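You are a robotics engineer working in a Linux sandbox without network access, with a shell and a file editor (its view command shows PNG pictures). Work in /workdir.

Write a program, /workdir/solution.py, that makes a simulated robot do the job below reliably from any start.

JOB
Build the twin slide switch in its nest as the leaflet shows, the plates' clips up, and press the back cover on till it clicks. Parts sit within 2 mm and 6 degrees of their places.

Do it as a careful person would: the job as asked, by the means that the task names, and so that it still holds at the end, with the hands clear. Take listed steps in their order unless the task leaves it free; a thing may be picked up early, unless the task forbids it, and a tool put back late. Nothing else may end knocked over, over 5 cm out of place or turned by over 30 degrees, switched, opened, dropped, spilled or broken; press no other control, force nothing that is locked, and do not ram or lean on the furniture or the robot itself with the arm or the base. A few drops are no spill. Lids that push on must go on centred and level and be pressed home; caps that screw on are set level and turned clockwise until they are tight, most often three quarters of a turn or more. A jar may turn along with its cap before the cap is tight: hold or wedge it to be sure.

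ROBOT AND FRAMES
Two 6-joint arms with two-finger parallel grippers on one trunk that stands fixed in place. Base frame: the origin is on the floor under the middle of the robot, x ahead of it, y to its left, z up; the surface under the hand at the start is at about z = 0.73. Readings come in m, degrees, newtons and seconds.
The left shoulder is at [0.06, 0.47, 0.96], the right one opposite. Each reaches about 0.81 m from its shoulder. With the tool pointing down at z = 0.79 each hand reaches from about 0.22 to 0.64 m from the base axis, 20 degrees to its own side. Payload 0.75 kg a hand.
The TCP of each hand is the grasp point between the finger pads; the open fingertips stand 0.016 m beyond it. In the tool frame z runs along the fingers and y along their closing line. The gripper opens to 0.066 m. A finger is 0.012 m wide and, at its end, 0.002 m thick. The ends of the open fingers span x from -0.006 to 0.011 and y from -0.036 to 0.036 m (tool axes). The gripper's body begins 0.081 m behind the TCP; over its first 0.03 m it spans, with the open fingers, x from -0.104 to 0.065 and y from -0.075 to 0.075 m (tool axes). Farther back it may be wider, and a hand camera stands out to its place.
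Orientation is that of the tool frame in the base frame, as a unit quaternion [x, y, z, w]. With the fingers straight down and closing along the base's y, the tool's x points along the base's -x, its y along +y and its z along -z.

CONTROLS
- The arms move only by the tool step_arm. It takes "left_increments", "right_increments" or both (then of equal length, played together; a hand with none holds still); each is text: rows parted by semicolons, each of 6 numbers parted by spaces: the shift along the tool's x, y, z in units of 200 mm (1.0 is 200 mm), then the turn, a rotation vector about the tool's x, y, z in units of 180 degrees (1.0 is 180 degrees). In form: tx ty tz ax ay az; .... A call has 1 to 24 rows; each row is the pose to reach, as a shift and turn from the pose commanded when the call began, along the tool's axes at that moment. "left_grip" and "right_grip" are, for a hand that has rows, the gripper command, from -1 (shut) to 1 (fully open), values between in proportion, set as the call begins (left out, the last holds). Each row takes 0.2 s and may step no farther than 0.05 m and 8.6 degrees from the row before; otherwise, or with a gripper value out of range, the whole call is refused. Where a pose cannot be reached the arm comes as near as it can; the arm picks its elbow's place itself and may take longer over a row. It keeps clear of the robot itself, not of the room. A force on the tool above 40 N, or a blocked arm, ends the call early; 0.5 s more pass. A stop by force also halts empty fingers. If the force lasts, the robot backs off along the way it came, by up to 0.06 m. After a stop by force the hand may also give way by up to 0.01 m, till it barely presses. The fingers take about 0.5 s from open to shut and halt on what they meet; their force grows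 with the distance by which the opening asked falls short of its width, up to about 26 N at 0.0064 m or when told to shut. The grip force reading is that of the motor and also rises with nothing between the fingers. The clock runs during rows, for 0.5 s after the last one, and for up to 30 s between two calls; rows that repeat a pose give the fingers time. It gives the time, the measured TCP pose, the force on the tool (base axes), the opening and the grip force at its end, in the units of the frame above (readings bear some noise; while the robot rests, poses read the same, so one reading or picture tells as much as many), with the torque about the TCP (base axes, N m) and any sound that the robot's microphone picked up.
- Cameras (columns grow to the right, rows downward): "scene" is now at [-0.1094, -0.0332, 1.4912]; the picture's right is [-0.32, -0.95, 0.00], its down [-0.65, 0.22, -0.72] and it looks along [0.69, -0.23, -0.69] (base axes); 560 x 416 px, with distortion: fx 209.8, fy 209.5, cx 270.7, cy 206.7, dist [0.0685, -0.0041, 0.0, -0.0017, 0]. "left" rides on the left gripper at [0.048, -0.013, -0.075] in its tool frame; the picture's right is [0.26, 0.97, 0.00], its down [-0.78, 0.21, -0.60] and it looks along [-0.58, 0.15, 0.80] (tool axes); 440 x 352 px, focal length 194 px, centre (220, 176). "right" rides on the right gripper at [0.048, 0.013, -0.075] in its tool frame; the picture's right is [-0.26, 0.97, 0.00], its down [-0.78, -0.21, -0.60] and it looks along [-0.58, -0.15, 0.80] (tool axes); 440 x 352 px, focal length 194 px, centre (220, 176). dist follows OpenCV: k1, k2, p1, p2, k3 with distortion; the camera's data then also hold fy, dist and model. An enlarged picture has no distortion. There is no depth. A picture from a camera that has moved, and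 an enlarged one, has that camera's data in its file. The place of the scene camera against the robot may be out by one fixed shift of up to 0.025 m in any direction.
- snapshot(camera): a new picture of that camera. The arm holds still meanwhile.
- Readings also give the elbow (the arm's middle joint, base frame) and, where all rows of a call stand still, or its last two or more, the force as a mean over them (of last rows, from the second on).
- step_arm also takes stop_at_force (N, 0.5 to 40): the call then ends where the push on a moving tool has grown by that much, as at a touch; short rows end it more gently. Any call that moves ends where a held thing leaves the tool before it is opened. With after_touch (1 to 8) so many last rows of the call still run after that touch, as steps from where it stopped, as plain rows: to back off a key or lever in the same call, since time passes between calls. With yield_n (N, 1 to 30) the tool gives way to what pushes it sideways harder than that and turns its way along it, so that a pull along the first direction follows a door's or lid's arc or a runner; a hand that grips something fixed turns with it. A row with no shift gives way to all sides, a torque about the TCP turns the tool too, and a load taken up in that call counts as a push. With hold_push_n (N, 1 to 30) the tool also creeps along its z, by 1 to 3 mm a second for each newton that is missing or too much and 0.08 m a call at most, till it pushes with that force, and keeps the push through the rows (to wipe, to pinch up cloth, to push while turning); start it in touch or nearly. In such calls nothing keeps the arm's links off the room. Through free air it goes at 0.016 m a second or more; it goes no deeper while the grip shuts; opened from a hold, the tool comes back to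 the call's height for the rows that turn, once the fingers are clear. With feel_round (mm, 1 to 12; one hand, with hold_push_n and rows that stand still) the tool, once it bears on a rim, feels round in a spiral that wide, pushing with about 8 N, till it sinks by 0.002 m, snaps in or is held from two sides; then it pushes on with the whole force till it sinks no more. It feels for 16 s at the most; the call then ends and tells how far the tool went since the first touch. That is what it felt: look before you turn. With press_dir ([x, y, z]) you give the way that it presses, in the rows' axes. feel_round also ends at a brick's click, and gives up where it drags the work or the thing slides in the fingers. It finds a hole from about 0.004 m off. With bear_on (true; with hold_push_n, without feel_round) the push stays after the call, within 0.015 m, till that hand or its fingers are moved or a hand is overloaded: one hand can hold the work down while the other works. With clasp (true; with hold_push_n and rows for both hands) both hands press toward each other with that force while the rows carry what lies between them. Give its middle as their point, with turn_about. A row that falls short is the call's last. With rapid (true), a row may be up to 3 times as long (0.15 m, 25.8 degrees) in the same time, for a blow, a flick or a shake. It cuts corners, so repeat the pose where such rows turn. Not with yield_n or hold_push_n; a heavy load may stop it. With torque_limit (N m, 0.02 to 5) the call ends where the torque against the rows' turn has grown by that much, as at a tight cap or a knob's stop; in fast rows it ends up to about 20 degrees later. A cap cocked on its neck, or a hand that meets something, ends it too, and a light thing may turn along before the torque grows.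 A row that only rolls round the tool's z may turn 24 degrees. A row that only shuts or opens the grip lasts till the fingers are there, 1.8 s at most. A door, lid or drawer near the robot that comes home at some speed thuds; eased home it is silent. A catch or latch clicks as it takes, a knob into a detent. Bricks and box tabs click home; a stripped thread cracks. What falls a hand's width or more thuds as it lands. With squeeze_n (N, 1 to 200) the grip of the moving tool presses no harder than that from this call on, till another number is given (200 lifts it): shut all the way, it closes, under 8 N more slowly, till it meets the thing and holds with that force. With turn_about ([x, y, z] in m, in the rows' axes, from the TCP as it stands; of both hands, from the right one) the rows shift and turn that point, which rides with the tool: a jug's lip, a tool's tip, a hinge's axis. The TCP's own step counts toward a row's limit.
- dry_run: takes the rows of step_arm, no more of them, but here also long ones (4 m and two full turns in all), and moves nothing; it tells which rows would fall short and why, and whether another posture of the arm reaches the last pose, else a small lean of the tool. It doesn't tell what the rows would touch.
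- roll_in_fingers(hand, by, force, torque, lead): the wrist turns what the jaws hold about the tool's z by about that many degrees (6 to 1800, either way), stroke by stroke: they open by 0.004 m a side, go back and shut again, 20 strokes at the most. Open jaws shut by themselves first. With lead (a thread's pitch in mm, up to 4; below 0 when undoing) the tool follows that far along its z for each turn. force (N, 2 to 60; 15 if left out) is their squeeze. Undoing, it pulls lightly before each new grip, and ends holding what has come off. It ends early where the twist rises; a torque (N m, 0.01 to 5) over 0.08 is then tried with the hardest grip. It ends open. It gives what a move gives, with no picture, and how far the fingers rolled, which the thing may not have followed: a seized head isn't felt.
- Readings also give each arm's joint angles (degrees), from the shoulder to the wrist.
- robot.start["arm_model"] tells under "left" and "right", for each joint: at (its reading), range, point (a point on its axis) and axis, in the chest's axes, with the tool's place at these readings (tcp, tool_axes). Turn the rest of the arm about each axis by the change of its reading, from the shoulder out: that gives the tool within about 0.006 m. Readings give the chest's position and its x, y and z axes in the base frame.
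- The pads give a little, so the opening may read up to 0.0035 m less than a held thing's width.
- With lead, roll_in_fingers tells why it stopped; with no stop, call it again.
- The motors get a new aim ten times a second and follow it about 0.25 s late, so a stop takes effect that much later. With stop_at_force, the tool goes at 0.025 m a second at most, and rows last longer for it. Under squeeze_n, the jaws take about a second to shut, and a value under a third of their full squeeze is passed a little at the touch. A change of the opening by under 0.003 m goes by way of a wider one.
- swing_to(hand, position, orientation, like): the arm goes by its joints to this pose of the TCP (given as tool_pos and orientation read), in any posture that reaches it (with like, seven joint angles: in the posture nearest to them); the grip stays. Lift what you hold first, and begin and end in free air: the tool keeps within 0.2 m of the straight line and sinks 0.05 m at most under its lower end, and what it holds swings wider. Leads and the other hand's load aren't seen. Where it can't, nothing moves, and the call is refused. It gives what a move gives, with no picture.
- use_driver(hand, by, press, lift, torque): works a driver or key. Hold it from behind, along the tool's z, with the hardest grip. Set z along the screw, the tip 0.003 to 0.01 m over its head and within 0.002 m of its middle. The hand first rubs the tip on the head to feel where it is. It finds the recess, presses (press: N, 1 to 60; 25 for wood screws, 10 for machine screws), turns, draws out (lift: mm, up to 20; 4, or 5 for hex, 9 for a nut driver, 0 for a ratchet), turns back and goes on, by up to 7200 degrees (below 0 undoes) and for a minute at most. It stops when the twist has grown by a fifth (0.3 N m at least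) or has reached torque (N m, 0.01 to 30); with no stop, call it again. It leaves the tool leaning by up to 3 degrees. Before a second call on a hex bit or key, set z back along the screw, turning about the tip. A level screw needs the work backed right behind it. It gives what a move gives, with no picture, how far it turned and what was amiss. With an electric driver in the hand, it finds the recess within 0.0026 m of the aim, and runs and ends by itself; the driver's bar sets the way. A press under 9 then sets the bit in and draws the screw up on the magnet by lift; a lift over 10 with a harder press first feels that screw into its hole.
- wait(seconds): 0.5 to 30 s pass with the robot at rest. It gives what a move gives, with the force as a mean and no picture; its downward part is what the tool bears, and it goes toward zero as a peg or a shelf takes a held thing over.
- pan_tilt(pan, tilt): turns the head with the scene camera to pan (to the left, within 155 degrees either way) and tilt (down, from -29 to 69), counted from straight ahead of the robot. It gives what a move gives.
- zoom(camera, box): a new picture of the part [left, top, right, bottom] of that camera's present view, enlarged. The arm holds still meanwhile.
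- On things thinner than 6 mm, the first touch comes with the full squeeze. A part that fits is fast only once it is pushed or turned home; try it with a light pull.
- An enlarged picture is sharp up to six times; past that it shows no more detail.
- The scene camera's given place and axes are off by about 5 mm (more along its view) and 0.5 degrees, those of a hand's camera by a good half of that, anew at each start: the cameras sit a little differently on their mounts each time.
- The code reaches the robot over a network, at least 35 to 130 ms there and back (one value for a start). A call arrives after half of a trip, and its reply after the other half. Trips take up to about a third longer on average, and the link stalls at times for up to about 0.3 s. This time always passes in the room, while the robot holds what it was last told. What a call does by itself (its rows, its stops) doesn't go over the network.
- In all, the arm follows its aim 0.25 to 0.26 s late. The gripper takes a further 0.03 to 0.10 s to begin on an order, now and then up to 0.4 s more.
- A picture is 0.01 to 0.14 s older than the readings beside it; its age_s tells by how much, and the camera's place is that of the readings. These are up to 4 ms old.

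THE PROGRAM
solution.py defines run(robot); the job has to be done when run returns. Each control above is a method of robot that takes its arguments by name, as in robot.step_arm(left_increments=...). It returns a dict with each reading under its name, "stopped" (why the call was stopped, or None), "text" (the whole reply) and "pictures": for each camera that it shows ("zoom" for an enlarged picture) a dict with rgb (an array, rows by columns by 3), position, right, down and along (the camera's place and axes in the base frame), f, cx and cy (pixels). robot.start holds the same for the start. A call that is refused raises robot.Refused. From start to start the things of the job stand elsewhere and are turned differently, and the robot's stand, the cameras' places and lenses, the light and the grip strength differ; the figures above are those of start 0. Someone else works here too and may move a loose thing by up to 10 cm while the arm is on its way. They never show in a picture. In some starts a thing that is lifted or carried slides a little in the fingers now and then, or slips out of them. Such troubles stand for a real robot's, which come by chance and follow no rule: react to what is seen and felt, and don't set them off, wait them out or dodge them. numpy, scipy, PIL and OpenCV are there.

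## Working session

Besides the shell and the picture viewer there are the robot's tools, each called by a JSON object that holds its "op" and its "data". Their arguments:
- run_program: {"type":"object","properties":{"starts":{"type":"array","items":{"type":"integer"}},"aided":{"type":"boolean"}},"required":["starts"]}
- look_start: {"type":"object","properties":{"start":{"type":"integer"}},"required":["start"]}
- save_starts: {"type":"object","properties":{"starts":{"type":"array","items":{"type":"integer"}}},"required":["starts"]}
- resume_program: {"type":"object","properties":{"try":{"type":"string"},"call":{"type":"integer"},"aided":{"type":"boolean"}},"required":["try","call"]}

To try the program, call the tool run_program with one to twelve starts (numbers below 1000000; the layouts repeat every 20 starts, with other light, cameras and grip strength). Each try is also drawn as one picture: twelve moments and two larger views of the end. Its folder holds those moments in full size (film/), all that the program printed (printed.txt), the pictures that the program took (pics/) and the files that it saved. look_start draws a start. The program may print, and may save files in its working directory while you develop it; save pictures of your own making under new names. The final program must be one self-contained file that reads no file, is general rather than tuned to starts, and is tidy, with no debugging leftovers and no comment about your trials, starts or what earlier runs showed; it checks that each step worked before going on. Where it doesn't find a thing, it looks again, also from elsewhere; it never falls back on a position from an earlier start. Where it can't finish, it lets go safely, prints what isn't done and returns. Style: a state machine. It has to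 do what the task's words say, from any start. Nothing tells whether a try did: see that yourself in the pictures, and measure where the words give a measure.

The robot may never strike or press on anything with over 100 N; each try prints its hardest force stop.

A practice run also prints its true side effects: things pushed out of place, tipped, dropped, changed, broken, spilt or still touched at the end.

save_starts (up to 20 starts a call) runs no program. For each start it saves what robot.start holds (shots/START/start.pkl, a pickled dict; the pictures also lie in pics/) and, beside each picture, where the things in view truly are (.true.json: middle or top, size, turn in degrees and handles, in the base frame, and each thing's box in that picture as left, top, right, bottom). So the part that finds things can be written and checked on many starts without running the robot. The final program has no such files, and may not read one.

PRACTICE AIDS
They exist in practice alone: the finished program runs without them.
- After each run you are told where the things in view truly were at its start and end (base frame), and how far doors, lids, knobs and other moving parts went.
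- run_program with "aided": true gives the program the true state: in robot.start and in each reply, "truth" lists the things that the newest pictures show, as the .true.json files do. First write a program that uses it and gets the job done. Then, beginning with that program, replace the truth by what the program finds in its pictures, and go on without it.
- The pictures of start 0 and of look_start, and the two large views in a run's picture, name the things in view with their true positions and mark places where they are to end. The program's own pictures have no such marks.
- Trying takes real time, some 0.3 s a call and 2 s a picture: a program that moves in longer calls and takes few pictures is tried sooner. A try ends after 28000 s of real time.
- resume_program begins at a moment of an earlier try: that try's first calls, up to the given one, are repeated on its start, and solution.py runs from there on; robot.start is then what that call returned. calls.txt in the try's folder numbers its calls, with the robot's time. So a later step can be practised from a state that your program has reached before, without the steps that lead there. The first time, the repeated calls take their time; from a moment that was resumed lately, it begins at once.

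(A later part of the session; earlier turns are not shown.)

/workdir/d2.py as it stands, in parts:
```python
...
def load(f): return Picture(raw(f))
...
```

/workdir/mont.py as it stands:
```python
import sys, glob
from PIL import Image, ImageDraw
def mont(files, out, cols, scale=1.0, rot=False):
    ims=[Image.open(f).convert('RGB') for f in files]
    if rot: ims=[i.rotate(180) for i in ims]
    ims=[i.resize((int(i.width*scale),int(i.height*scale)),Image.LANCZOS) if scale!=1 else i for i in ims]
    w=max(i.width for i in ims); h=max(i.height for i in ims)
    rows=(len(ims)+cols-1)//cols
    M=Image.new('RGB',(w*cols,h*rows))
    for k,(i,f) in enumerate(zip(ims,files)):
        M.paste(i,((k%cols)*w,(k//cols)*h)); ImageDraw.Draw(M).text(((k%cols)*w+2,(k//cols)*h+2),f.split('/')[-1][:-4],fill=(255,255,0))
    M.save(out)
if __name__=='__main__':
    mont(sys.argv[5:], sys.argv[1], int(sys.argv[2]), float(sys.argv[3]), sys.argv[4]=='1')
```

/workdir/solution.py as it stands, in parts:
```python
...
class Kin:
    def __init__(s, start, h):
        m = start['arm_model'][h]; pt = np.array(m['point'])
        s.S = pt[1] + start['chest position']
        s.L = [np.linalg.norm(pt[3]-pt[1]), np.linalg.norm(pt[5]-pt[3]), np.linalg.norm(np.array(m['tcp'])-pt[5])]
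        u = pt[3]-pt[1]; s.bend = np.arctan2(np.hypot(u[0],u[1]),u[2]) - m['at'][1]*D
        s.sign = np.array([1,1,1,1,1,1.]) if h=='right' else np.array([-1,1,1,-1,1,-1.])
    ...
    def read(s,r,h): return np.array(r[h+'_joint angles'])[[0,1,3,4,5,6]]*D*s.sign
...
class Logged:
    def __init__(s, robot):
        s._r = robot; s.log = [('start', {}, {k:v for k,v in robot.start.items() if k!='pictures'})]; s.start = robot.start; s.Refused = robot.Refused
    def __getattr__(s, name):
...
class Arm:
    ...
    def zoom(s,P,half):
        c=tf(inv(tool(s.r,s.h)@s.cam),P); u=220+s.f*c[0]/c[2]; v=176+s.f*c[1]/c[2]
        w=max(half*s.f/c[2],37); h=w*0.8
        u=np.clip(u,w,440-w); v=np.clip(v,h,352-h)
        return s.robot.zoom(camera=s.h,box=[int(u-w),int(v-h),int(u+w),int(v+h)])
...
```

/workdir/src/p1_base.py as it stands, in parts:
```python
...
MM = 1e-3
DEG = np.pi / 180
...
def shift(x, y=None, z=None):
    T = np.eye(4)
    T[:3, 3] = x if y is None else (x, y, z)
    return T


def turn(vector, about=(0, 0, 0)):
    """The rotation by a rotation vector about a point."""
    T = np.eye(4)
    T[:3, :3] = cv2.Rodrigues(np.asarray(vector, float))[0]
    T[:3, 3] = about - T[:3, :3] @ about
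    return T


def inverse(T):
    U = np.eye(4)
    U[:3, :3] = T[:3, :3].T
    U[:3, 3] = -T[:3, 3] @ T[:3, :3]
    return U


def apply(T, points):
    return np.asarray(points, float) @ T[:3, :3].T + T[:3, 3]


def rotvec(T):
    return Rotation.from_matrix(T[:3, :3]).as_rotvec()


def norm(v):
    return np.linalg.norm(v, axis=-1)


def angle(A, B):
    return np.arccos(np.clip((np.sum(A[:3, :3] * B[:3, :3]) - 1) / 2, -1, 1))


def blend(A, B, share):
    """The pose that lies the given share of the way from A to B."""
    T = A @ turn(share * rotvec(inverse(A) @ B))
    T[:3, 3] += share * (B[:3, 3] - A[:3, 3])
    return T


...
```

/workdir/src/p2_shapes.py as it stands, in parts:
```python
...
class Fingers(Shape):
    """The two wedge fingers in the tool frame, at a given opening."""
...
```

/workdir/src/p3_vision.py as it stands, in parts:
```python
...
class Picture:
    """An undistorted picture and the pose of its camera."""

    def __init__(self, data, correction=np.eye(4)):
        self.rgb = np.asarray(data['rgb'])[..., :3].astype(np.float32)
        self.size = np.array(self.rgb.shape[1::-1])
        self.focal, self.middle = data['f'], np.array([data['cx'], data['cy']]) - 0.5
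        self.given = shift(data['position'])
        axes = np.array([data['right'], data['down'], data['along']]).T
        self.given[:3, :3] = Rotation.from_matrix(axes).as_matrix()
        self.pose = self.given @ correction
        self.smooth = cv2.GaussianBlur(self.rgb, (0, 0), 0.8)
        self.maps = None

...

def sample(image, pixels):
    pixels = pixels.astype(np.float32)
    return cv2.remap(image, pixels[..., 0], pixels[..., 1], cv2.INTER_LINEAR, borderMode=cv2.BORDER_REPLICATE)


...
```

View /workdir/start0/pics/000_scene.png

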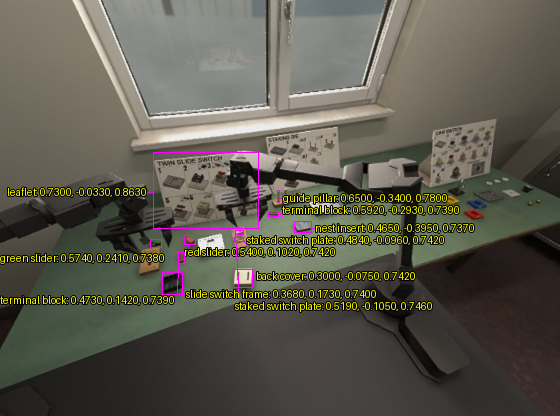

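```bash
cd /workdir && cat tr.py && python3 tr.py | head -120; ls runs; ls runs/006_start0 runs/006_start0/pics
```

```text
import json,glob
def truth(s):
    T={}
    for c in ('scene','left','right'):
        for t in json.load(open(f'shots/{s}/pics/000_{c}.true.json'))['things']:
            T[(t['name'],tuple(t['centre']))]=t
    return list(T.values())
if __name__=='__main__':
  for s in range(20):
    o=[]
    for t in sorted(truth(s),key=lambda t:t['name']):
        n={'slide switch frame':'F','green slider':'G','red slider':'R','staked switch plate':'P','terminal block':'T','back cover':'C','leaflet':'L'}.get(t['name'])
        if n: o.append('%s(%d,%d,%d y%d t%d)'%(n,*[round(v*1000) for v in t['centre'][:2]],round(t['centre'][2]*1000)-730,t['yaw'],t['tilt']))
    print(s,' '.join(o))
0 C(300,-75,12 y-18 t0) G(574,241,8 y-120 t90) L(730,-33,133 y-95 t0) R(540,102,12 y35 t0) F(368,173,10 y2 t0) P(484,-96,12 y-77 t34) P(519,-105,16 y-90 t0) T(473,142,9 y-177 t0) T(592,-293,9 y67 t0)
1 C(527,-148,12 y-122 t0) G(552,124,12 y116 t0) L(711,147,133 y-96 t0) R(563,62,12 y144 t40) F(346,130,10 y150 t0) P(471,-5,16 y-90 t0) P(509,-10,13 y-91 t40) T(407,-139,9 y132 t0) T(401,51,9 y-10 t0)
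2 C(546,-371,12 y16 t0) G(596,107,12 y-168 t0) R(436,152,12 y-10 t0) F(310,-69,10 y56 t0) P(483,-118,12 y-101 t35) P(518,-118,16 y-92 t0) T(414,83,9 y94 t0) T(594,-100,9 y-172 t0)
3 C(304,-165,12 y137 t0) G(505,80,12 y-33 t0) R(588,145,12 y111 t0) F(590,296,10 y-119 t0) P(470,-148,16 y-83 t0) P(519,-162,16 y-88 t0) T(504,-312,9 y-156 t0) T(402,-91,9 y-66 t0)
4 C(484,-356,12 y-154 t0) G(415,11,12 y-104 t0) L(747,-124,133 y-89 t0) R(554,-111,12 y22 t40) F(384,-95,10 y30 t0) P(471,-205,16 y-90 t0) P(519,-205,16 y-90 t0) T(618,-194,9 y-88 t0) T(379,-210,9 y-109 t0)
5 C(542,-221,12 y134 t0) G(459,322,12 y149 t0) L(773,25,133 y-90 t0) R(557,-15,12 y-12 t40) F(257,137,10 y-173 t0) P(472,-111,16 y-86 t0) P(519,-105,16 y-90 t0) T(351,13,9 y-102 t0) T(326,-114,9 y-81 t0)
6 C(502,-206,12 y-103 t0) G(486,77,15 y-30 t0) R(554,188,12 y102 t0) F(379,-151,10 y7 t0) P(481,-49,13 y-83 t44) P(518,-46,16 y-92 t0) T(365,-244,9 y-30 t0) T(363,69,9 y139 t0)
7 C(294,56,12 y-139 t0) G(550,421,12 y-25 t0) R(395,88,12 y46 t0) F(484,238,10 y-74 t0) P(519,-5,16 y-90 t0) T(584,-123,9 y17 t0) T(481,-233,9 y180 t0)
8 C(502,-136,12 y128 t0) G(611,421,12 y148 t0) R(476,267,12 y-11 t0) F(323,-17,10 y106 t0) P(471,-5,16 y-90 t0) P(515,-4,16 y-79 t0) T(395,110,9 y-141 t0) T(570,165,9 y132 t0)
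9 C(379,-95,12 y-151 t0) G(605,135,12 y59 t0) R(416,286,12 y38 t40) F(376,111,10 y-35 t0) P(487,-56,8 y-87 t0) P(519,-55,16 y-90 t0) T(582,-100,9 y24 t0) T(355,-4,9 y138 t0)
10 C(560,-280,12 y-71 t0) G(395,251,12 y-99 t0) R(465,116,12 y-77 t0) F(356,70,10 y65 t0) P(471,-105,16 y-90 t0) P(519,-105,16 y-90 t0) T(619,-131,9 y12 t0) T(341,-98,9 y-150 t0)
11 C(386,135,12 y35 t0) G(466,360,12 y162 t0) R(423,305,12 y-78 t0) F(605,277,10 y93 t0) P(483,83,13 y-99 t36) P(519,95,16 y-90 t0) T(542,-146,9 y-124 t0) T(576,130,9 y-85 t0)
12 C(294,-350,12 y-66 t0) G(477,228,12 y-149 t0) R(464,-145,12 y58 t40) F(378,22,10 y101 t0) P(471,-205,16 y-90 t0) P(503,-201,8 y-89 t0) T(474,-349,9 y18 t0) T(405,-293,9 y35 t0)
13 C(589,-169,12 y-39 t0) G(522,133,7 y176 t77) R(621,142,12 y97 t0) F(505,199,10 y163 t0) P(485,-59,8 y-92 t0) P(519,-55,16 y-90 t0) T(304,43,9 y-94 t0) T(385,86,9 y41 t0)
14 C(351,-231,12 y-23 t0) G(548,382,12 y85 t0) R(354,179,12 y119 t0) F(571,126,10 y164 t0) P(471,-105,16 y-90 t0) P(519,-105,16 y-90 t0) T(585,-230,9 y151 t0) T(402,54,9 y-35 t0)
15 C(317,-33,12 y109 t0) G(554,331,12 y149 t0) R(545,150,12 y-141 t0) F(283,128,10 y15 t0) P(484,-117,8 y-94 t0) P(519,-105,16 y-90 t0) T(326,-151,9 y-123 t0) T(509,-219,9 y167 t0)
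16 C(302,-410,12 y-122 t0) G(567,-134,12 y-137 t0) L(732,-139,133 y-95 t0) R(361,-155,12 y5 t0) F(448,277,10 y127 t0) P(471,-205,16 y-90 t0) P(506,-195,8 y-93 t0) T(574,26,9 y110 t0) T(573,-319,9 y86 t0)
17 C(408,-283,12 y-157 t0) G(583,335,12 y167 t0) R(408,57,12 y-94 t0) F(394,320,10 y-167 t0) P(487,-119,8 y-92 t0) P(519,-105,16 y-90 t0) T(601,103,9 y147 t0) T(517,-209,9 y144 t0)
18 C(562,-219,12 y-170 t0) G(511,151,8 y-176 t90) L(693,180,133 y-93 t0) R(417,84,12 y-136 t0) F(333,112,10 y-149 t0) P(472,-55,16 y-85 t0) P(519,-55,16 y-90 t0) T(411,-1,9 y-121 t0) T(416,-131,9 y-93 t0)
19 C(512,-376,12 y87 t0) G(376,172,12 y109 t0) R(501,59,12 y-158 t0) F(413,18,10 y-120 t0) P(487,-211,8 y-92 t0) P(520,-220,16 y-91 t0) T(401,-219,9 y86 t0) T(582,-129,9 y-63 t0)
002_start1
003_start0
004_start0
005_start0
006_start0
006_start1
006_start2
006_start3
006_start4
006_start5
006_start6
006_start7
006_start8
006_start9
007_start0
008_start0
009_start0
010_start0
011_start11
011_start31
012_start9
013_start0
013_start1
013_start2
013_start20
014_start0
014_start1
015_start0
runs/006_start0:
calls.txt
film
film.png
pics
printed.txt
solution.py

runs/006_start0/pics:
000_left.json
000_left.png
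000_right.json
000_right.png
000_scene.json
000_scene.png
003_scene.json
003_scene.png
004_zoom.json
004_zoom.png
005_zoom.json
005_zoom.png
006_zoom.json
006_zoom.png
008_right.json
008_right.png
009_zoom.json
009_zoom.png
```

```bash
cd /workdir && rm -f /tmp/m.png && python3 mont.py /tmp/m.png 2 1.5 0 runs/006_start0/pics/004_zoom.png runs/006_start0/pics/005_zoom.png runs/006_start0/pics/006_zoom.png runs/006_start0/pics/009_zoom.png; cat runs/006_start0/calls.txt; cat runs/006_start0/pics/004_zoom.json; cat runs/006_start0/pics/003_scene.json; cat runs/006_start0/printed.txt | head -50
```

```text
1 3.1 s step_arm
2 4.4 s pan_tilt
3 4.5 s snapshot
4 4.6 s zoom
5 4.7 s zoom
6 4.7 s zoom
7 7.9 s step_arm
8 8.0 s snapshot
9 8.1 s zoom
{"position": [-0.1115, -0.0002, 1.4803], "right": [-0.0012, -1.0, 0.0], "down": [-0.7653, 0.0009, -0.6437], "along": [0.6437, -0.0008, -0.7653], "f": 527.9, "cx": 280.9, "cy": 179.0, "age_s": 0.022}{"position": [-0.1115, -0.0002, 1.4803], "right": [-0.0013, -1.0, 0.0], "down": [-0.7653, 0.001, -0.6437], "along": [0.6437, -0.0008, -0.7653], "f": 209.8, "cx": 270.7, "cy": 206.7, "fy": 209.5, "dist": [0.0685, -0.0041, 0.0, -0.0017, 0], "model": "radial", "age_s": 0.032}left cmd [0.22 0.55 1.  ] err mm [-1.5 -2.1 -0.4] rot [-0.8  -0.23 -0.11] F [-1.3, -2.0, 1.4] None []
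right cmd [ 0.22 -0.55  1.  ] err mm [-1.8  0.2 -2.5] rot [ 1.26 -0.34  0.  ] F [-0.8, 0.8, 3.0] None []
right cmd [ 0.4459 -0.1304  0.845 ] err mm [-2.9 -1.9  3.7] rot [ 0.41 -0.15 -0.4 ] F [-12.1, -11.2, 0.4] None []
```

View /tmp/m.png

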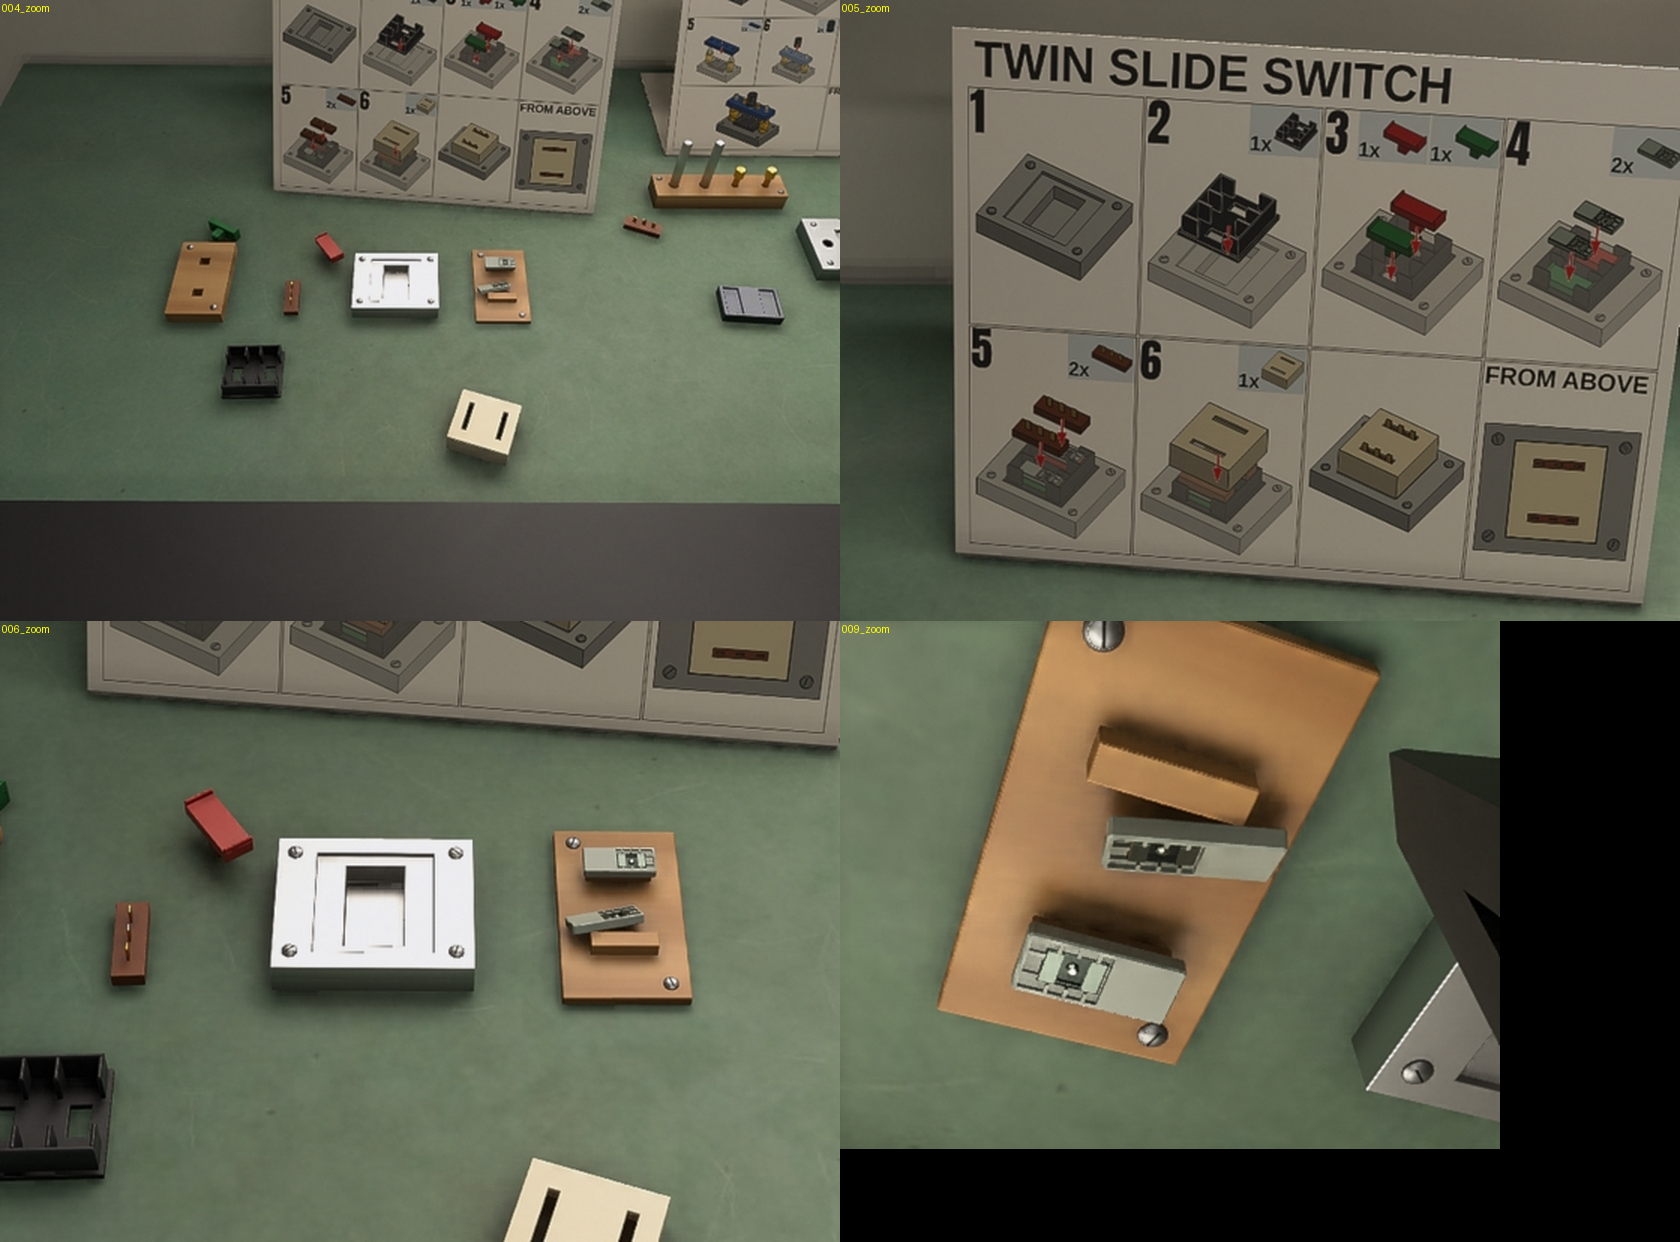

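```bash
cd /workdir && python3 - <<'E'
import re
s=open('src/p3_vision.py').read()
s=s.replace("""    def __init__(self, data, correction=np.eye(4)):
""","""    def __init__(self, data):
""").replace("""        self.given = shift(data['position'])
        axes = np.array([data['right'], data['down'], data['along']]).T
        self.given[:3, :3] = Rotation.from_matrix(axes).as_matrix()
        self.pose = self.given @ correction
""","""        self.pose = shift(data['position'])
        axes = np.array([data['right'], data['down'], data['along']]).T
        self.pose[:3, :3] = Rotation.from_matrix(axes).as_matrix()
""")
s=s.replace("""def sample(image, pixels):""","""def zoom(robot, camera, pose, points):
    \"\"\"An enlarged picture of the points, by a camera that has about this pose.\"\"\"
    view = robot.start['pictures'][camera]
    size = np.array(np.shape(view['rgb'])[1::-1])
    local = apply(inverse(pose), np.reshape(points, (-1, 3)))
    flat = local[:, :2] / np.maximum(local[:, 2:], 0.02)
    pixels = np.clip(view['f'] * flat + (view['cx'], view['cy']), 0, size)
    half = np.clip(np.max(np.ptp(pixels, axis=0) / size), 1 / 6, 1) * size / 2
    middle = np.clip((pixels.min(0) + pixels.max(0)) / 2, half, size - half)
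    box = np.round(np.r_[middle - half, middle + half]).astype(int).tolist()
    return Picture(robot.zoom(camera=camera, box=box)['pictures']['zoom'])


def cube(centre, half):
    return centre + half * np.array(list(product((-1, 1), repeat=3)))


def sample(image, pixels):""")
open('src/p3_vision.py','w').write(s)
E
cat > src/p4_arm.py <<'E'


# ---------------------------------------------------------------- the arms

class Trouble(Exception):
    """A step didn't work."""


class Arm:
    """One arm with its soft joints and its hand camera.

    The motors' readings differ from the tool's true pose by an offset and a twist, which are
    taken anew from every sight of a known thing. All public poses are true poses.
    """
    LIMITS = np.array([[-168, -98, 2, -168, 15, -168], [168, 68.5, 170, 168, 120, 168]]) * DEG
    REACH = 0.597
    OPEN = 66 * MM

    def __init__(self, robot, side):
        self.robot, self.side = robot, side
        model = robot.start['arm_model'][side]
        shoulder, elbow, wrist = np.array(model['point'])[[1, 3, 5]]
        self.shoulder = shoulder + robot.start['chest position']
        self.upper, self.lower, self.hand = norm(np.array([elbow - shoulder, wrist - elbow, model['tcp'] - wrist]))
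        ahead = (wrist - shoulder) * [1, 1, 0]
        self.bend = np.arctan2((elbow - shoulder) @ ahead / norm(ahead), (elbow - shoulder)[2]) - model['at'][1] * DEG
        self.signs = np.array([-1, 1, 1, -1, 1, -1]) if side == 'left' else np.ones(6)
        self.offset, self.twist = np.zeros(3), np.eye(3)
        self.extra_lag = np.zeros((2, 6))
        self.command = None
        self.note(robot.start)
        self.mount = inverse(self.read) @ Picture(robot.start['pictures'][side]).pose
        self.camera = self.mount

    # kinematics

    def forward(self, q):
        """The read pose of the tool at these joint angles, and its Jacobian."""
        links = (shift(self.shoulder), np.eye(4), shift(self.upper * turn(self.bend * Y)[:3, 2]),
                 shift(self.lower * Z), np.eye(4), np.eye(4))
        pose, axes, pivots = np.eye(4), [], []
        for link, axis, value in zip(links, (Z, Y, Y, Z, Y, Z), q):
            pose = pose @ link @ turn(value * axis)
            axes.append(pose[:3, :3] @ axis)
            pivots.append(pose[:3, 3])
        pose = pose @ shift(self.hand * Z)
        return pose, np.c_[np.cross(axes, pose[:3, 3] - pivots), axes].T

    def joints(self, poses):
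        """The joint angles for any number of true poses, and the wrist's distance from the shoulder."""
        axes = self.twist.T @ poses[..., :3, :3]
        wrist = poses[..., :3, 3] - self.offset - self.hand * axes[..., 2] - self.shoulder
        reach = norm(wrist)
        cosine = (np.minimum(reach, self.REACH + 5 * MM) ** 2 - self.upper ** 2 - self.lower ** 2)
        elbow = np.arccos(np.clip(cosine / (2 * self.upper * self.lower), -1, 1))
        yaw = np.arctan2(wrist[..., 1], wrist[..., 0])
        raised = np.arccos(wrist[..., 2] / reach) - np.arctan2(self.lower * np.sin(elbow),
                                                               self.upper + self.lower * np.cos(elbow))
        ahead = np.stack([np.cos(yaw), np.sin(yaw), 0 * yaw], -1)
        sin, cos = np.sin(raised + elbow)[..., None], np.cos(raised + elbow)[..., None]
        M = np.stack([ahead * cos - Z * sin, np.cross(Z, ahead), ahead * sin + Z * cos], -2) @ axes
        return np.stack([yaw, raised - self.bend, elbow + self.bend, np.arctan2(M[..., 1, 2], M[..., 0, 2]),
                         np.arccos(np.clip(M[..., 2, 2], -1, 1)), np.arctan2(M[..., 2, 1], -M[..., 2, 0])], -1), reach

    def strain(self, poses):
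        """How awkward poses are for this arm; infinite where it can't take them."""
        q, reach = self.joints(poses)
        within = np.all((q > self.LIMITS[0]) & (q < self.LIMITS[1]), -1) & (reach < self.REACH) & (reach > 0.27)
        eye = (poses @ self.mount[:, 3])[..., :3] - poses[..., :3, 3]
        awkward = np.stack([(reach - 0.56) / 0.03, (q[..., 1] / DEG - 62) / 6, (np.abs(q[..., 5]) / DEG - 150) / 20,
                            np.arccos(np.clip(-poses[..., 2, 2], -1, 1)) / (35 * DEG), (0.85 - eye[..., 2] / norm(eye)) / 0.3])
        return np.where(within, np.sum(np.maximum(awkward, 0) ** 2, 0), np.inf)

    def true(self, read):
        pose = shift(read[:3, 3] + self.offset)
        pose[:3, :3] = self.twist @ read[:3, :3]
        return pose

    @property
    def pose(self):
        return self.true(self.read)

    def anchor(self, seen, known):
        """Corrects the readings by a thing that was seen in one pose and is known to have another."""
        pose = known @ inverse(seen) @ self.pose
        self.offset, self.twist = pose[:3, 3] - self.read[:3, 3], pose[:3, :3] @ self.read[:3, :3].T

    # readings and pictures

    def note(self, reply):
        self.reply = reply
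        self.gap = reply[f'{self.side}_finger_gap']
        self.read = shift(reply[f'{self.side}_tool_pos'])
        self.read[:3, :3] = Rotation.from_quat(reply[f'{self.side}_orientation']).as_matrix()
        q = np.delete(reply[f'{self.side}_joint angles'], 2) * DEG * self.signs
        pose, jacobian = self.forward(q)
        self.q = q + least_change(jacobian, difference(self.read, pose), 0.03 * MM, 0.04 * DEG, np.full(6, 0.04 * DEG))

    def look(self, points):
        picture = zoom(self.robot, self.side, self.pose @ self.mount, points)
        self.read = picture.pose @ inverse(self.mount)
        picture.pose = self.pose @ self.camera
        return picture

    def fingers(self):
        return Fingers(self.gap), self.pose

    def calibrate(self):
        """Finds out where the camera sits on its mount, from a picture of the fingers."""
        fingers = Fingers(self.gap)
        picture = self.look(apply(self.pose, fingers.point * [1.5, 1.15, 1.5]))
        starts = [self.pose @ shift(3 * MM * step) for step in np.r_[[0 * X], np.eye(3), -np.eye(3)]]
        spread = (4, 4, 4, 0.15, 0.15, 0.15)
        rough = [fit(picture, fingers, pose, spread, reach=4, prior=self.pose).pose for pose in starts]
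        found = max((fit(picture, fingers, pose, spread, reach=1, prior=self.pose) for pose in rough), key=lambda s: s.quality)
        if found.quality > 0.4:
            self.camera = inverse(found.pose) @ picture.pose
        return found.quality > 0.4

    # moves

    def lag(self, q, way):
        """How far the command must lie beyond the joints to move them each way (-1, 1) or to hold them (0)."""
        lever = self.forward(q)[1][2]
        upper, lower = np.sin(q[1] + self.bend), np.sin(q[1] + q[2])
        sag = np.array([0, -0.68 - 1.14 * upper, 0.31 - 0.76 * lower, 1.75 * lever[3], 1.55 * lever[4], 0])
        friction = np.array([0.15, 0.75 + 0.6 * upper, 0.35, 0.15, 0.25, 0.13])
        return (sag + way * friction) * DEG + ((1 - way) * self.extra_lag[0] + (1 + way) * self.extra_lag[1]) / 2

    def swing(self, q):
        pose = self.forward(q)[0]
        self.note(self.robot.swing_to(hand=self.side, position=pose[:3, 3].tolist(),
                                      orientation=Rotation.from_matrix(pose[:3, :3]).as_quat().tolist(),
                                      like=np.insert(q * self.signs / DEG, 2, 0).tolist()))
        self.command = pose

    def relax(self):
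        """Commands the joints to stay where they are, so that they neither creep nor press."""
        self.swing(self.q + self.lag(self.q, 0))

    def play(self, commands, **options):
        """Sends commanded poses as rows of step_arm."""
        rows = []
        for before, after in zip([self.command] + commands, commands):
            count = 1 + int(max(norm(after[:3, 3] - before[:3, 3]) / 0.045, angle(after, before) / (8.3 * DEG)))
            rows += [blend(before, after, (k + 1) / count) for k in range(count)]
        for first in range(0, len(rows), 24):
            steps = [inverse(self.command) @ row for row in rows[first:first + 24]]
            text = '; '.join(' '.join(f'{v:.7f}' for v in np.r_[T[:3, 3] / 0.2, rotvec(T) / np.pi]) for T in steps)
            self.note(self.robot.step_arm(**{f'{self.side}_increments': text}, **options))
            self.command = self.command @ steps[-1]
            if self.reply['stopped']:
                reason = self.reply['stopped']
                self.relax()
                raise Trouble(f'the {self.side} arm was stopped: {reason}')

    def glide(self, path, **options):
        """Follows true poses with the joints' friction taken up, and comes to rest at the last."""
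        joints = self.joints(np.array(path))[0]
        ways = np.clip(np.diff(np.r_[[self.q], joints], axis=0) / (0.03 * DEG), -1, 1)
        stops = [(self.q, ways[0]), *zip(joints, ways), *[(joints[-1], ways[-1])] * 2, (joints[-1], 0)]
        self.play([self.forward(q + self.lag(q, way))[0] for q, way in stops], **options)

    def line(self, target, step=8 * MM, **options):
        start = self.pose
        count = 1 + int(max(norm(target[:3, 3] - start[:3, 3]) / step, angle(target, start) / (4 * DEG)))
        self.glide([blend(start, target, (k + 1) / count) for k in range(count)], **options)

    def rise(self, height, **options):
        self.line(shift(height * Z) @ self.pose, **options)

    def nudge(self, target, tolerance=0.3 * MM, tries=5):
        """Brings the tool exactly to a nearby pose in free air, with as few joints as will do."""
        for _ in range(tries):
            miss = difference(target, self.pose)
            if norm(miss[:3] * [1, 1, 0.5]) < tolerance and norm(miss[3:]) < 0.9 * DEG:
                break
            jacobian = self.forward(self.q)[1]
            freedom = np.array([0.15, 0.3, 0.2, 0.6, 0.6, 1]) * DEG * max(1, norm(miss[:3]) / (2 * MM), norm(miss[3:]) / (0.4 * DEG))
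            change = least_change(jacobian, miss, 0.05 * MM, 0.4 * DEG, freedom)
            moving = np.abs(change) > np.array([0.04, 0.02, 0.08, 0.03, 0.03, 0.15]) * DEG
            change = least_change(jacobian, miss, 0.05 * MM, 0.4 * DEG, freedom * moving)
            goal, way = self.q + change, np.sign(change) * moving
            self.swing(goal + self.lag(goal, way))
            self.extra_lag += np.array([way < 0, way > 0]) * np.clip(goal - self.q, -0.3 * DEG, 0.3 * DEG)
        self.relax()

    def jaws(self, gap):
        """Opens or shuts the fingers where the tool stands."""
        self.play([self.command], **self.grip(gap))

    def grip(self, gap):
        return {f'{self.side}_grip': float(np.clip(2 * gap / self.OPEN - 1, -1, 1))}


def least_change(jacobian, miss, shift_slack, turn_slack, freedom):
    """The joint change that makes up a miss of the tool, by weighted least squares."""
    rates = jacobian * freedom
    return freedom * (rates.T @ np.linalg.solve(rates @ rates.T + np.diag(np.repeat([shift_slack, turn_slack], 3) ** 2), miss))
E
python3 - <<'E'
s=open('/workdir/src/p1_base.py').read()
s=s.replace('''def blend(A, B, share):''','''def difference(A, B):
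    """The shift and the rotation vector that lead from B to A."""
    return np.r_[A[:3, 3] - B[:3, 3], rotvec(A @ inverse(B))]


def blend(A, B, share):''')
open('/workdir/src/p1_base.py','w').write(s)
E
cat > src/devhook.py <<'E'


# ================================================================ DEV HOOK (not in the final program)
import pickle as _pk, time as _time, traceback as _tb
np.set_printoptions(precision=2, suppress=True, linewidth=200)
_LOG = {'calls': [], 'fits': [], 'notes': []}
def dbg(*a):
    _LOG['notes'].append((len(_LOG['calls']) - 1, ' '.join(str(x) for x in a)))
class _Logged:
    def __init__(s, robot):
        s._r = robot; s.start = robot.start; s.Refused = robot.Refused
        _LOG['calls'].append(('start', {}, {k: v for k, v in robot.start.items() if k != 'pictures'}))
    def __getattr__(s, name):
        if name.startswith('__'): raise AttributeError(name)
        def f(**kw):
            try: r = getattr(s._r, name)(**kw)
            except s.Refused as e:
                dbg('REFUSED', name, e); print('REFUSED', name, e); raise
            _LOG['calls'].append((name, kw, {k: v for k, v in r.items() if k != 'pictures'}))
            for p in r.get('pictures', {}).values(): p['tag'] = len(_LOG['calls']) - 1
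            return r
        return f
_pinit = Picture.__init__
def _pi(self, data):
    _pinit(self, data); self.tag = data.get('tag', 0)
Picture.__init__ = _pi
def _sname(sh):
    if isinstance(sh, Fingers): return ('Fingers', 2 * abs(sh.corners[0][0][1]))
    return next((k for k, v in globals().items() if v is sh and k.isupper()), '?')
_fit, _search, _depth = fit, search, [0]
def _rec(kind, picture, shape, pose, r, others):
    _LOG['fits'].append(dict(kind=kind, tag=picture.tag, cam=picture.pose.copy(), shape=_sname(shape), start=pose, pose=r.pose, q=r.quality, seen=r.seen,
                             others=[(_sname(s), T) for s, T in others]))
def fit(picture, shape, pose, spread, others=(), *a, **k):
    r = _fit(picture, shape, pose, spread, others, *a, **k)
    if not _depth[0]: _rec('fit', picture, shape, pose, r, others)
    return r
def search(picture, shape, colour, poses, radius, spread, others=(), *a, **k):
    _depth[0] += 1
    try: r = _search(picture, shape, colour, poses, radius, spread, others, *a, **k)
    finally: _depth[0] -= 1
    _rec('search', picture, shape, poses[0], r, others)
    return r
_run = run
def run(robot):
    try: _run(_Logged(robot))
    except Exception: print(_tb.format_exc()[-900:])
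    finally:
        if not getattr(robot, 'replay', False): _pk.dump(_LOG, open('log.pkl', 'wb'))
E
cat > build.sh <<'E'
#!/bin/bash
# ./build.sh final | dev | test FILE
cd /workdir
case $1 in
 final) cat src/p[1-9]*.py > solution.py;;
 dev) cat src/p[1-9]*.py src/devhook.py src/devjob.py > solution.py;;
 test) cat src/p[1-9]*.py $2 src/devhook.py > solution.py;;
esac
python3 -m py_compile solution.py && wc -l solution.py
E
chmod +x build.sh
cat > t_nudge.py <<'E'

def run(robot):
    arms=[Arm(robot,s) for s in ('left','right')]
    rng=np.random.default_rng(0)
    DOWN=turn(np.pi*Y)
    def go(a,T):
        g=a.joints(T)[0]; n=int(max(np.abs(g-a.q).max()/(6*DEG),4))+1
        a.glide([a.true(a.forward(a.q+(g-a.q)*(k+1)/n)[0]) for k in range(n)])
    for a in arms:
        a.relax(); ok=a.calibrate(); print(a.side,ok,difference(a.camera,a.mount)/np.repeat([MM,DEG],3))
    for a,s in zip(arms,(1,-1)): go(a,shift(0.22,0.55*s,1.0)@DOWN)
    for a,s in zip(arms,(1,-1)):
        T0=shift(0.49,0.02*s,0.87)@turn(-24*DEG*s*X)@turn(90*DEG*s*Z)@DOWN
        dbg(a.side,a.joints(T0)[0]/DEG,a.strain(T0))
        go(a,T0); dbg('go',difference(T0,a.pose)/np.repeat([MM,DEG],3))
        for k in range(4):
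            T=shift(0,0,-0.04)@T0
            a.line(T); dbg('line',difference(T,a.pose)/np.repeat([MM,DEG],3))
            for m in range(3):
                n=len(_LOG['calls'])
                a.nudge(T); dbg('nudge',len(_LOG['calls'])-n,difference(T,a.pose)/np.repeat([MM,DEG],3),[np.round((T[:3,3]-c[2][a.side+'_tool_pos'])/MM,1).tolist() for c in _LOG['calls'][n:]])
                T=shift(*rng.uniform(-1.5,1.5,3)*MM)@T@turn(rng.uniform(-1,1,3)*DEG*(m==1))
            dbg('lag',a.extra_lag.ravel()/DEG)
            a.line(T0); dbg('up',difference(T0,a.pose)/np.repeat([MM,DEG],3))
        go(a,shift(0.22,0.55*s,1.0)@DOWN)
E
./build.sh test t_nudge.py
```

```text
696 solution.py
```

{"op": "run_program", "data": {"starts": [0,1]}}

```text
start 0: the program ran to its end; ended at 193 s after 166 calls; force stops 0; side effects: none; picture: runs/016_start0/film.png
truly, at the start (base frame, m): slide switch frame middle [0.368, 0.173, 0.74], turned 2.0 degrees; green slider middle [0.574, 0.241, 0.738], turned -120.0 degrees; red slider middle [0.54, 0.102, 0.742], turned 35.0 degrees; staked switch plate middle [0.484, -0.096, 0.742], turned -77.0 degrees; terminal block middle [0.473, 0.142, 0.739], turned -177.0 degrees; staked switch plate middle [0.519, -0.105, 0.746], turned -90.0 degrees; terminal block middle [0.592, -0.293, 0.739], turned 67.0 degrees; back cover middle [0.3, -0.075, 0.742], turned -18.0 degrees; nest insert middle [0.465, -0.395, 0.737], turned -94.0 degrees; leaflet middle [0.73, -0.033, 0.863], turned -95.0 degrees; guide pillar middle [0.65, -0.34, 0.78], turned -90.0 degrees
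truly, at the end (base frame, m): slide switch frame middle [0.368, 0.173, 0.74], turned 2.0 degrees; green slider middle [0.574, 0.241, 0.738], turned -120.0 degrees; red slider middle [0.54, 0.102, 0.742], turned 35.0 degrees; staked switch plate middle [0.484, -0.096, 0.742], turned -77.0 degrees; terminal block middle [0.473, 0.142, 0.739], turned -177.0 degrees; staked switch plate middle [0.519, -0.105, 0.746], turned -90.0 degrees; terminal block middle [0.592, -0.293, 0.739], turned 67.0 degrees; back cover middle [0.3, -0.075, 0.742], turned -18.0 degrees; die spring middle [0.46, -0.695, 0.752], turned -90.0 degrees; nest insert middle [0.465, -0.395, 0.737], turned -94.0 degrees; die spring middle [0.46, -0.76, 0.752], turned -90.0 degrees
left True [-0.47 -1.14 -2.06 -0.07 -0.04  0.09]
right True [ 1.34  2.79 -1.62 -0.09  0.01  0.12]

start 1: the program ran to its end; ended at 188 s after 157 calls; force stops 0; side effects: none; picture: runs/016_start1/film.png
truly, at the start (base frame, m): slide switch frame middle [0.346, 0.13, 0.74], turned 150.0 degrees; green slider middle [0.552, 0.124, 0.742], turned 116.0 degrees; red slider middle [0.563, 0.062, 0.742], turned 144.0 degrees; staked switch plate middle [0.471, -0.005, 0.746], turned -90.0 degrees; terminal block middle [0.407, -0.139, 0.739], turned 132.0 degrees; staked switch plate middle [0.509, -0.01, 0.743], turned -91.0 degrees; terminal block middle [0.401, 0.051, 0.739], turned -10.0 degrees; back cover middle [0.527, -0.148, 0.742], turned -122.0 degrees; leaflet middle [0.711, 0.147, 0.863], turned -96.0 degrees; nest insert middle [0.465, -0.295, 0.737], turned -94.0 degrees; guide pillar middle [0.65, -0.24, 0.78], turned -90.0 degrees; guide pillar middle [0.65, -0.28, 0.78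], turned -90.0 degrees
truly, at the end (base frame, m): slide switch frame middle [0.346, 0.13, 0.74], turned 150.0 degrees; green slider middle [0.552, 0.124, 0.742], turned 116.0 degrees; red slider middle [0.563, 0.062, 0.742], turned 144.0 degrees; staked switch plate middle [0.471, -0.005, 0.746], turned -90.0 degrees; terminal block middle [0.407, -0.139, 0.739], turned 132.0 degrees; staked switch plate middle [0.509, -0.01, 0.743], turned -91.0 degrees; terminal block middle [0.401, 0.051, 0.739], turned -10.0 degrees; back cover middle [0.527, -0.148, 0.742], turned -122.0 degrees; die spring middle [0.46, -0.595, 0.752], turned -90.0 degrees; die spring middle [0.46, -0.66, 0.752], turned -90.0 degrees; nest insert middle [0.465, -0.295, 0.737], turned -94.0 degrees; punch plate middle [0.56, -0.635, 0.743], turned -87.0 degrees
left True [ 0.95  2.19  1.84 -0.04 -0.01  0.06]
right True [-4.6   2.41  1.73  0.05 -0.   -0.04]
```

```bash
cd /workdir && cat > notes.py <<'E'
import pickle,sys
L=pickle.load(open(f'/workdir/runs/{sys.argv[1]}/log.pkl','rb'))
a=int(sys.argv[2]) if len(sys.argv)>2 else 0; b=int(sys.argv[3]) if len(sys.argv)>3 else 10**9
for n,t in L['notes']:
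    if a<=n<=b: print(n,t)
E
python3 notes.py 016_start0
```

```text
Traceback (most recent call last):
  File "/workdir/notes.py", line 2, in <module>
    L=pickle.load(open(f'/workdir/runs/{sys.argv[1]}/log.pkl','rb'))
                  ~~~~^^^^^^^^^^^^^^^^^^^^^^^^^^^^^^^^^^^^^^^^^^^^^
FileNotFoundError: [Errno 2] No such file or directory: '/workdir/runs/016_start0/log.pkl'
```

```bash
cd /workdir && ls runs/016_start0 runs/015_start0; cat runs/016_start0/printed.txt; ls -la log.pkl
```

```text
runs/015_start0:
calls.txt
film
film.png
log.pkl
out.pkl
pics
printed.txt
solution.py

runs/016_start0:
calls.txt
film
film.png
pics
printed.txt
solution.py
left True [-0.47 -1.14 -2.06 -0.07 -0.04  0.09]
right True [ 1.34  2.79 -1.62 -0.09  0.01  0.12]ls: cannot access 'log.pkl': No such file or directory
```

```bash
cd /workdir && sed -i "s/if not getattr(robot, 'replay', False): /if not globals().get('REPLAY'): /" src/devhook.py && ./build.sh test t_nudge.py
```

```text
696 solution.py
```

{"op": "run_program", "data": {"starts": [2]}}

```text
start 2: the program ran to its end; ended at 187 s after 164 calls; force stops 0; side effects: none; picture: runs/017_start2/film.png
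truly, at the start (base frame, m): slide switch frame middle [0.31, -0.069, 0.74], turned 56.0 degrees; green slider middle [0.596, 0.107, 0.742], turned -168.0 degrees; red slider middle [0.436, 0.152, 0.742], turned -10.0 degrees; staked switch plate middle [0.483, -0.118, 0.742], turned -101.0 degrees; terminal block middle [0.414, 0.083, 0.739], turned 94.0 degrees; staked switch plate middle [0.518, -0.118, 0.746], turned -92.0 degrees; terminal block middle [0.594, -0.1, 0.739], turned -172.0 degrees; back cover middle [0.546, -0.371, 0.742], turned 16.0 degrees; nest insert middle [0.465, -0.395, 0.737], turned -94.0 degrees
truly, at the end (base frame, m): slide switch frame middle [0.31, -0.069, 0.74], turned 56.0 degrees; green slider middle [0.596, 0.107, 0.742], turned -168.0 degrees; red slider middle [0.436, 0.152, 0.742], turned -10.0 degrees; staked switch plate middle [0.483, -0.118, 0.742], turned -101.0 degrees; terminal block middle [0.414, 0.083, 0.739], turned 94.0 degrees; staked switch plate middle [0.518, -0.118, 0.746], turned -92.0 degrees; terminal block middle [0.594, -0.1, 0.739], turned -172.0 degrees; back cover middle [0.546, -0.371, 0.742], turned 16.0 degrees; die spring middle [0.46, -0.695, 0.752], turned -90.0 degrees; nest insert middle [0.465, -0.395, 0.737], turned -94.0 degrees; die spring middle [0.46, -0.76, 0.752], turned -90.0 degrees
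left True [-1.97  2.06 -0.14 -0.11  0.    0.15]
right True [-2.48  1.16  3.7   0.    0.02  0.01]
```

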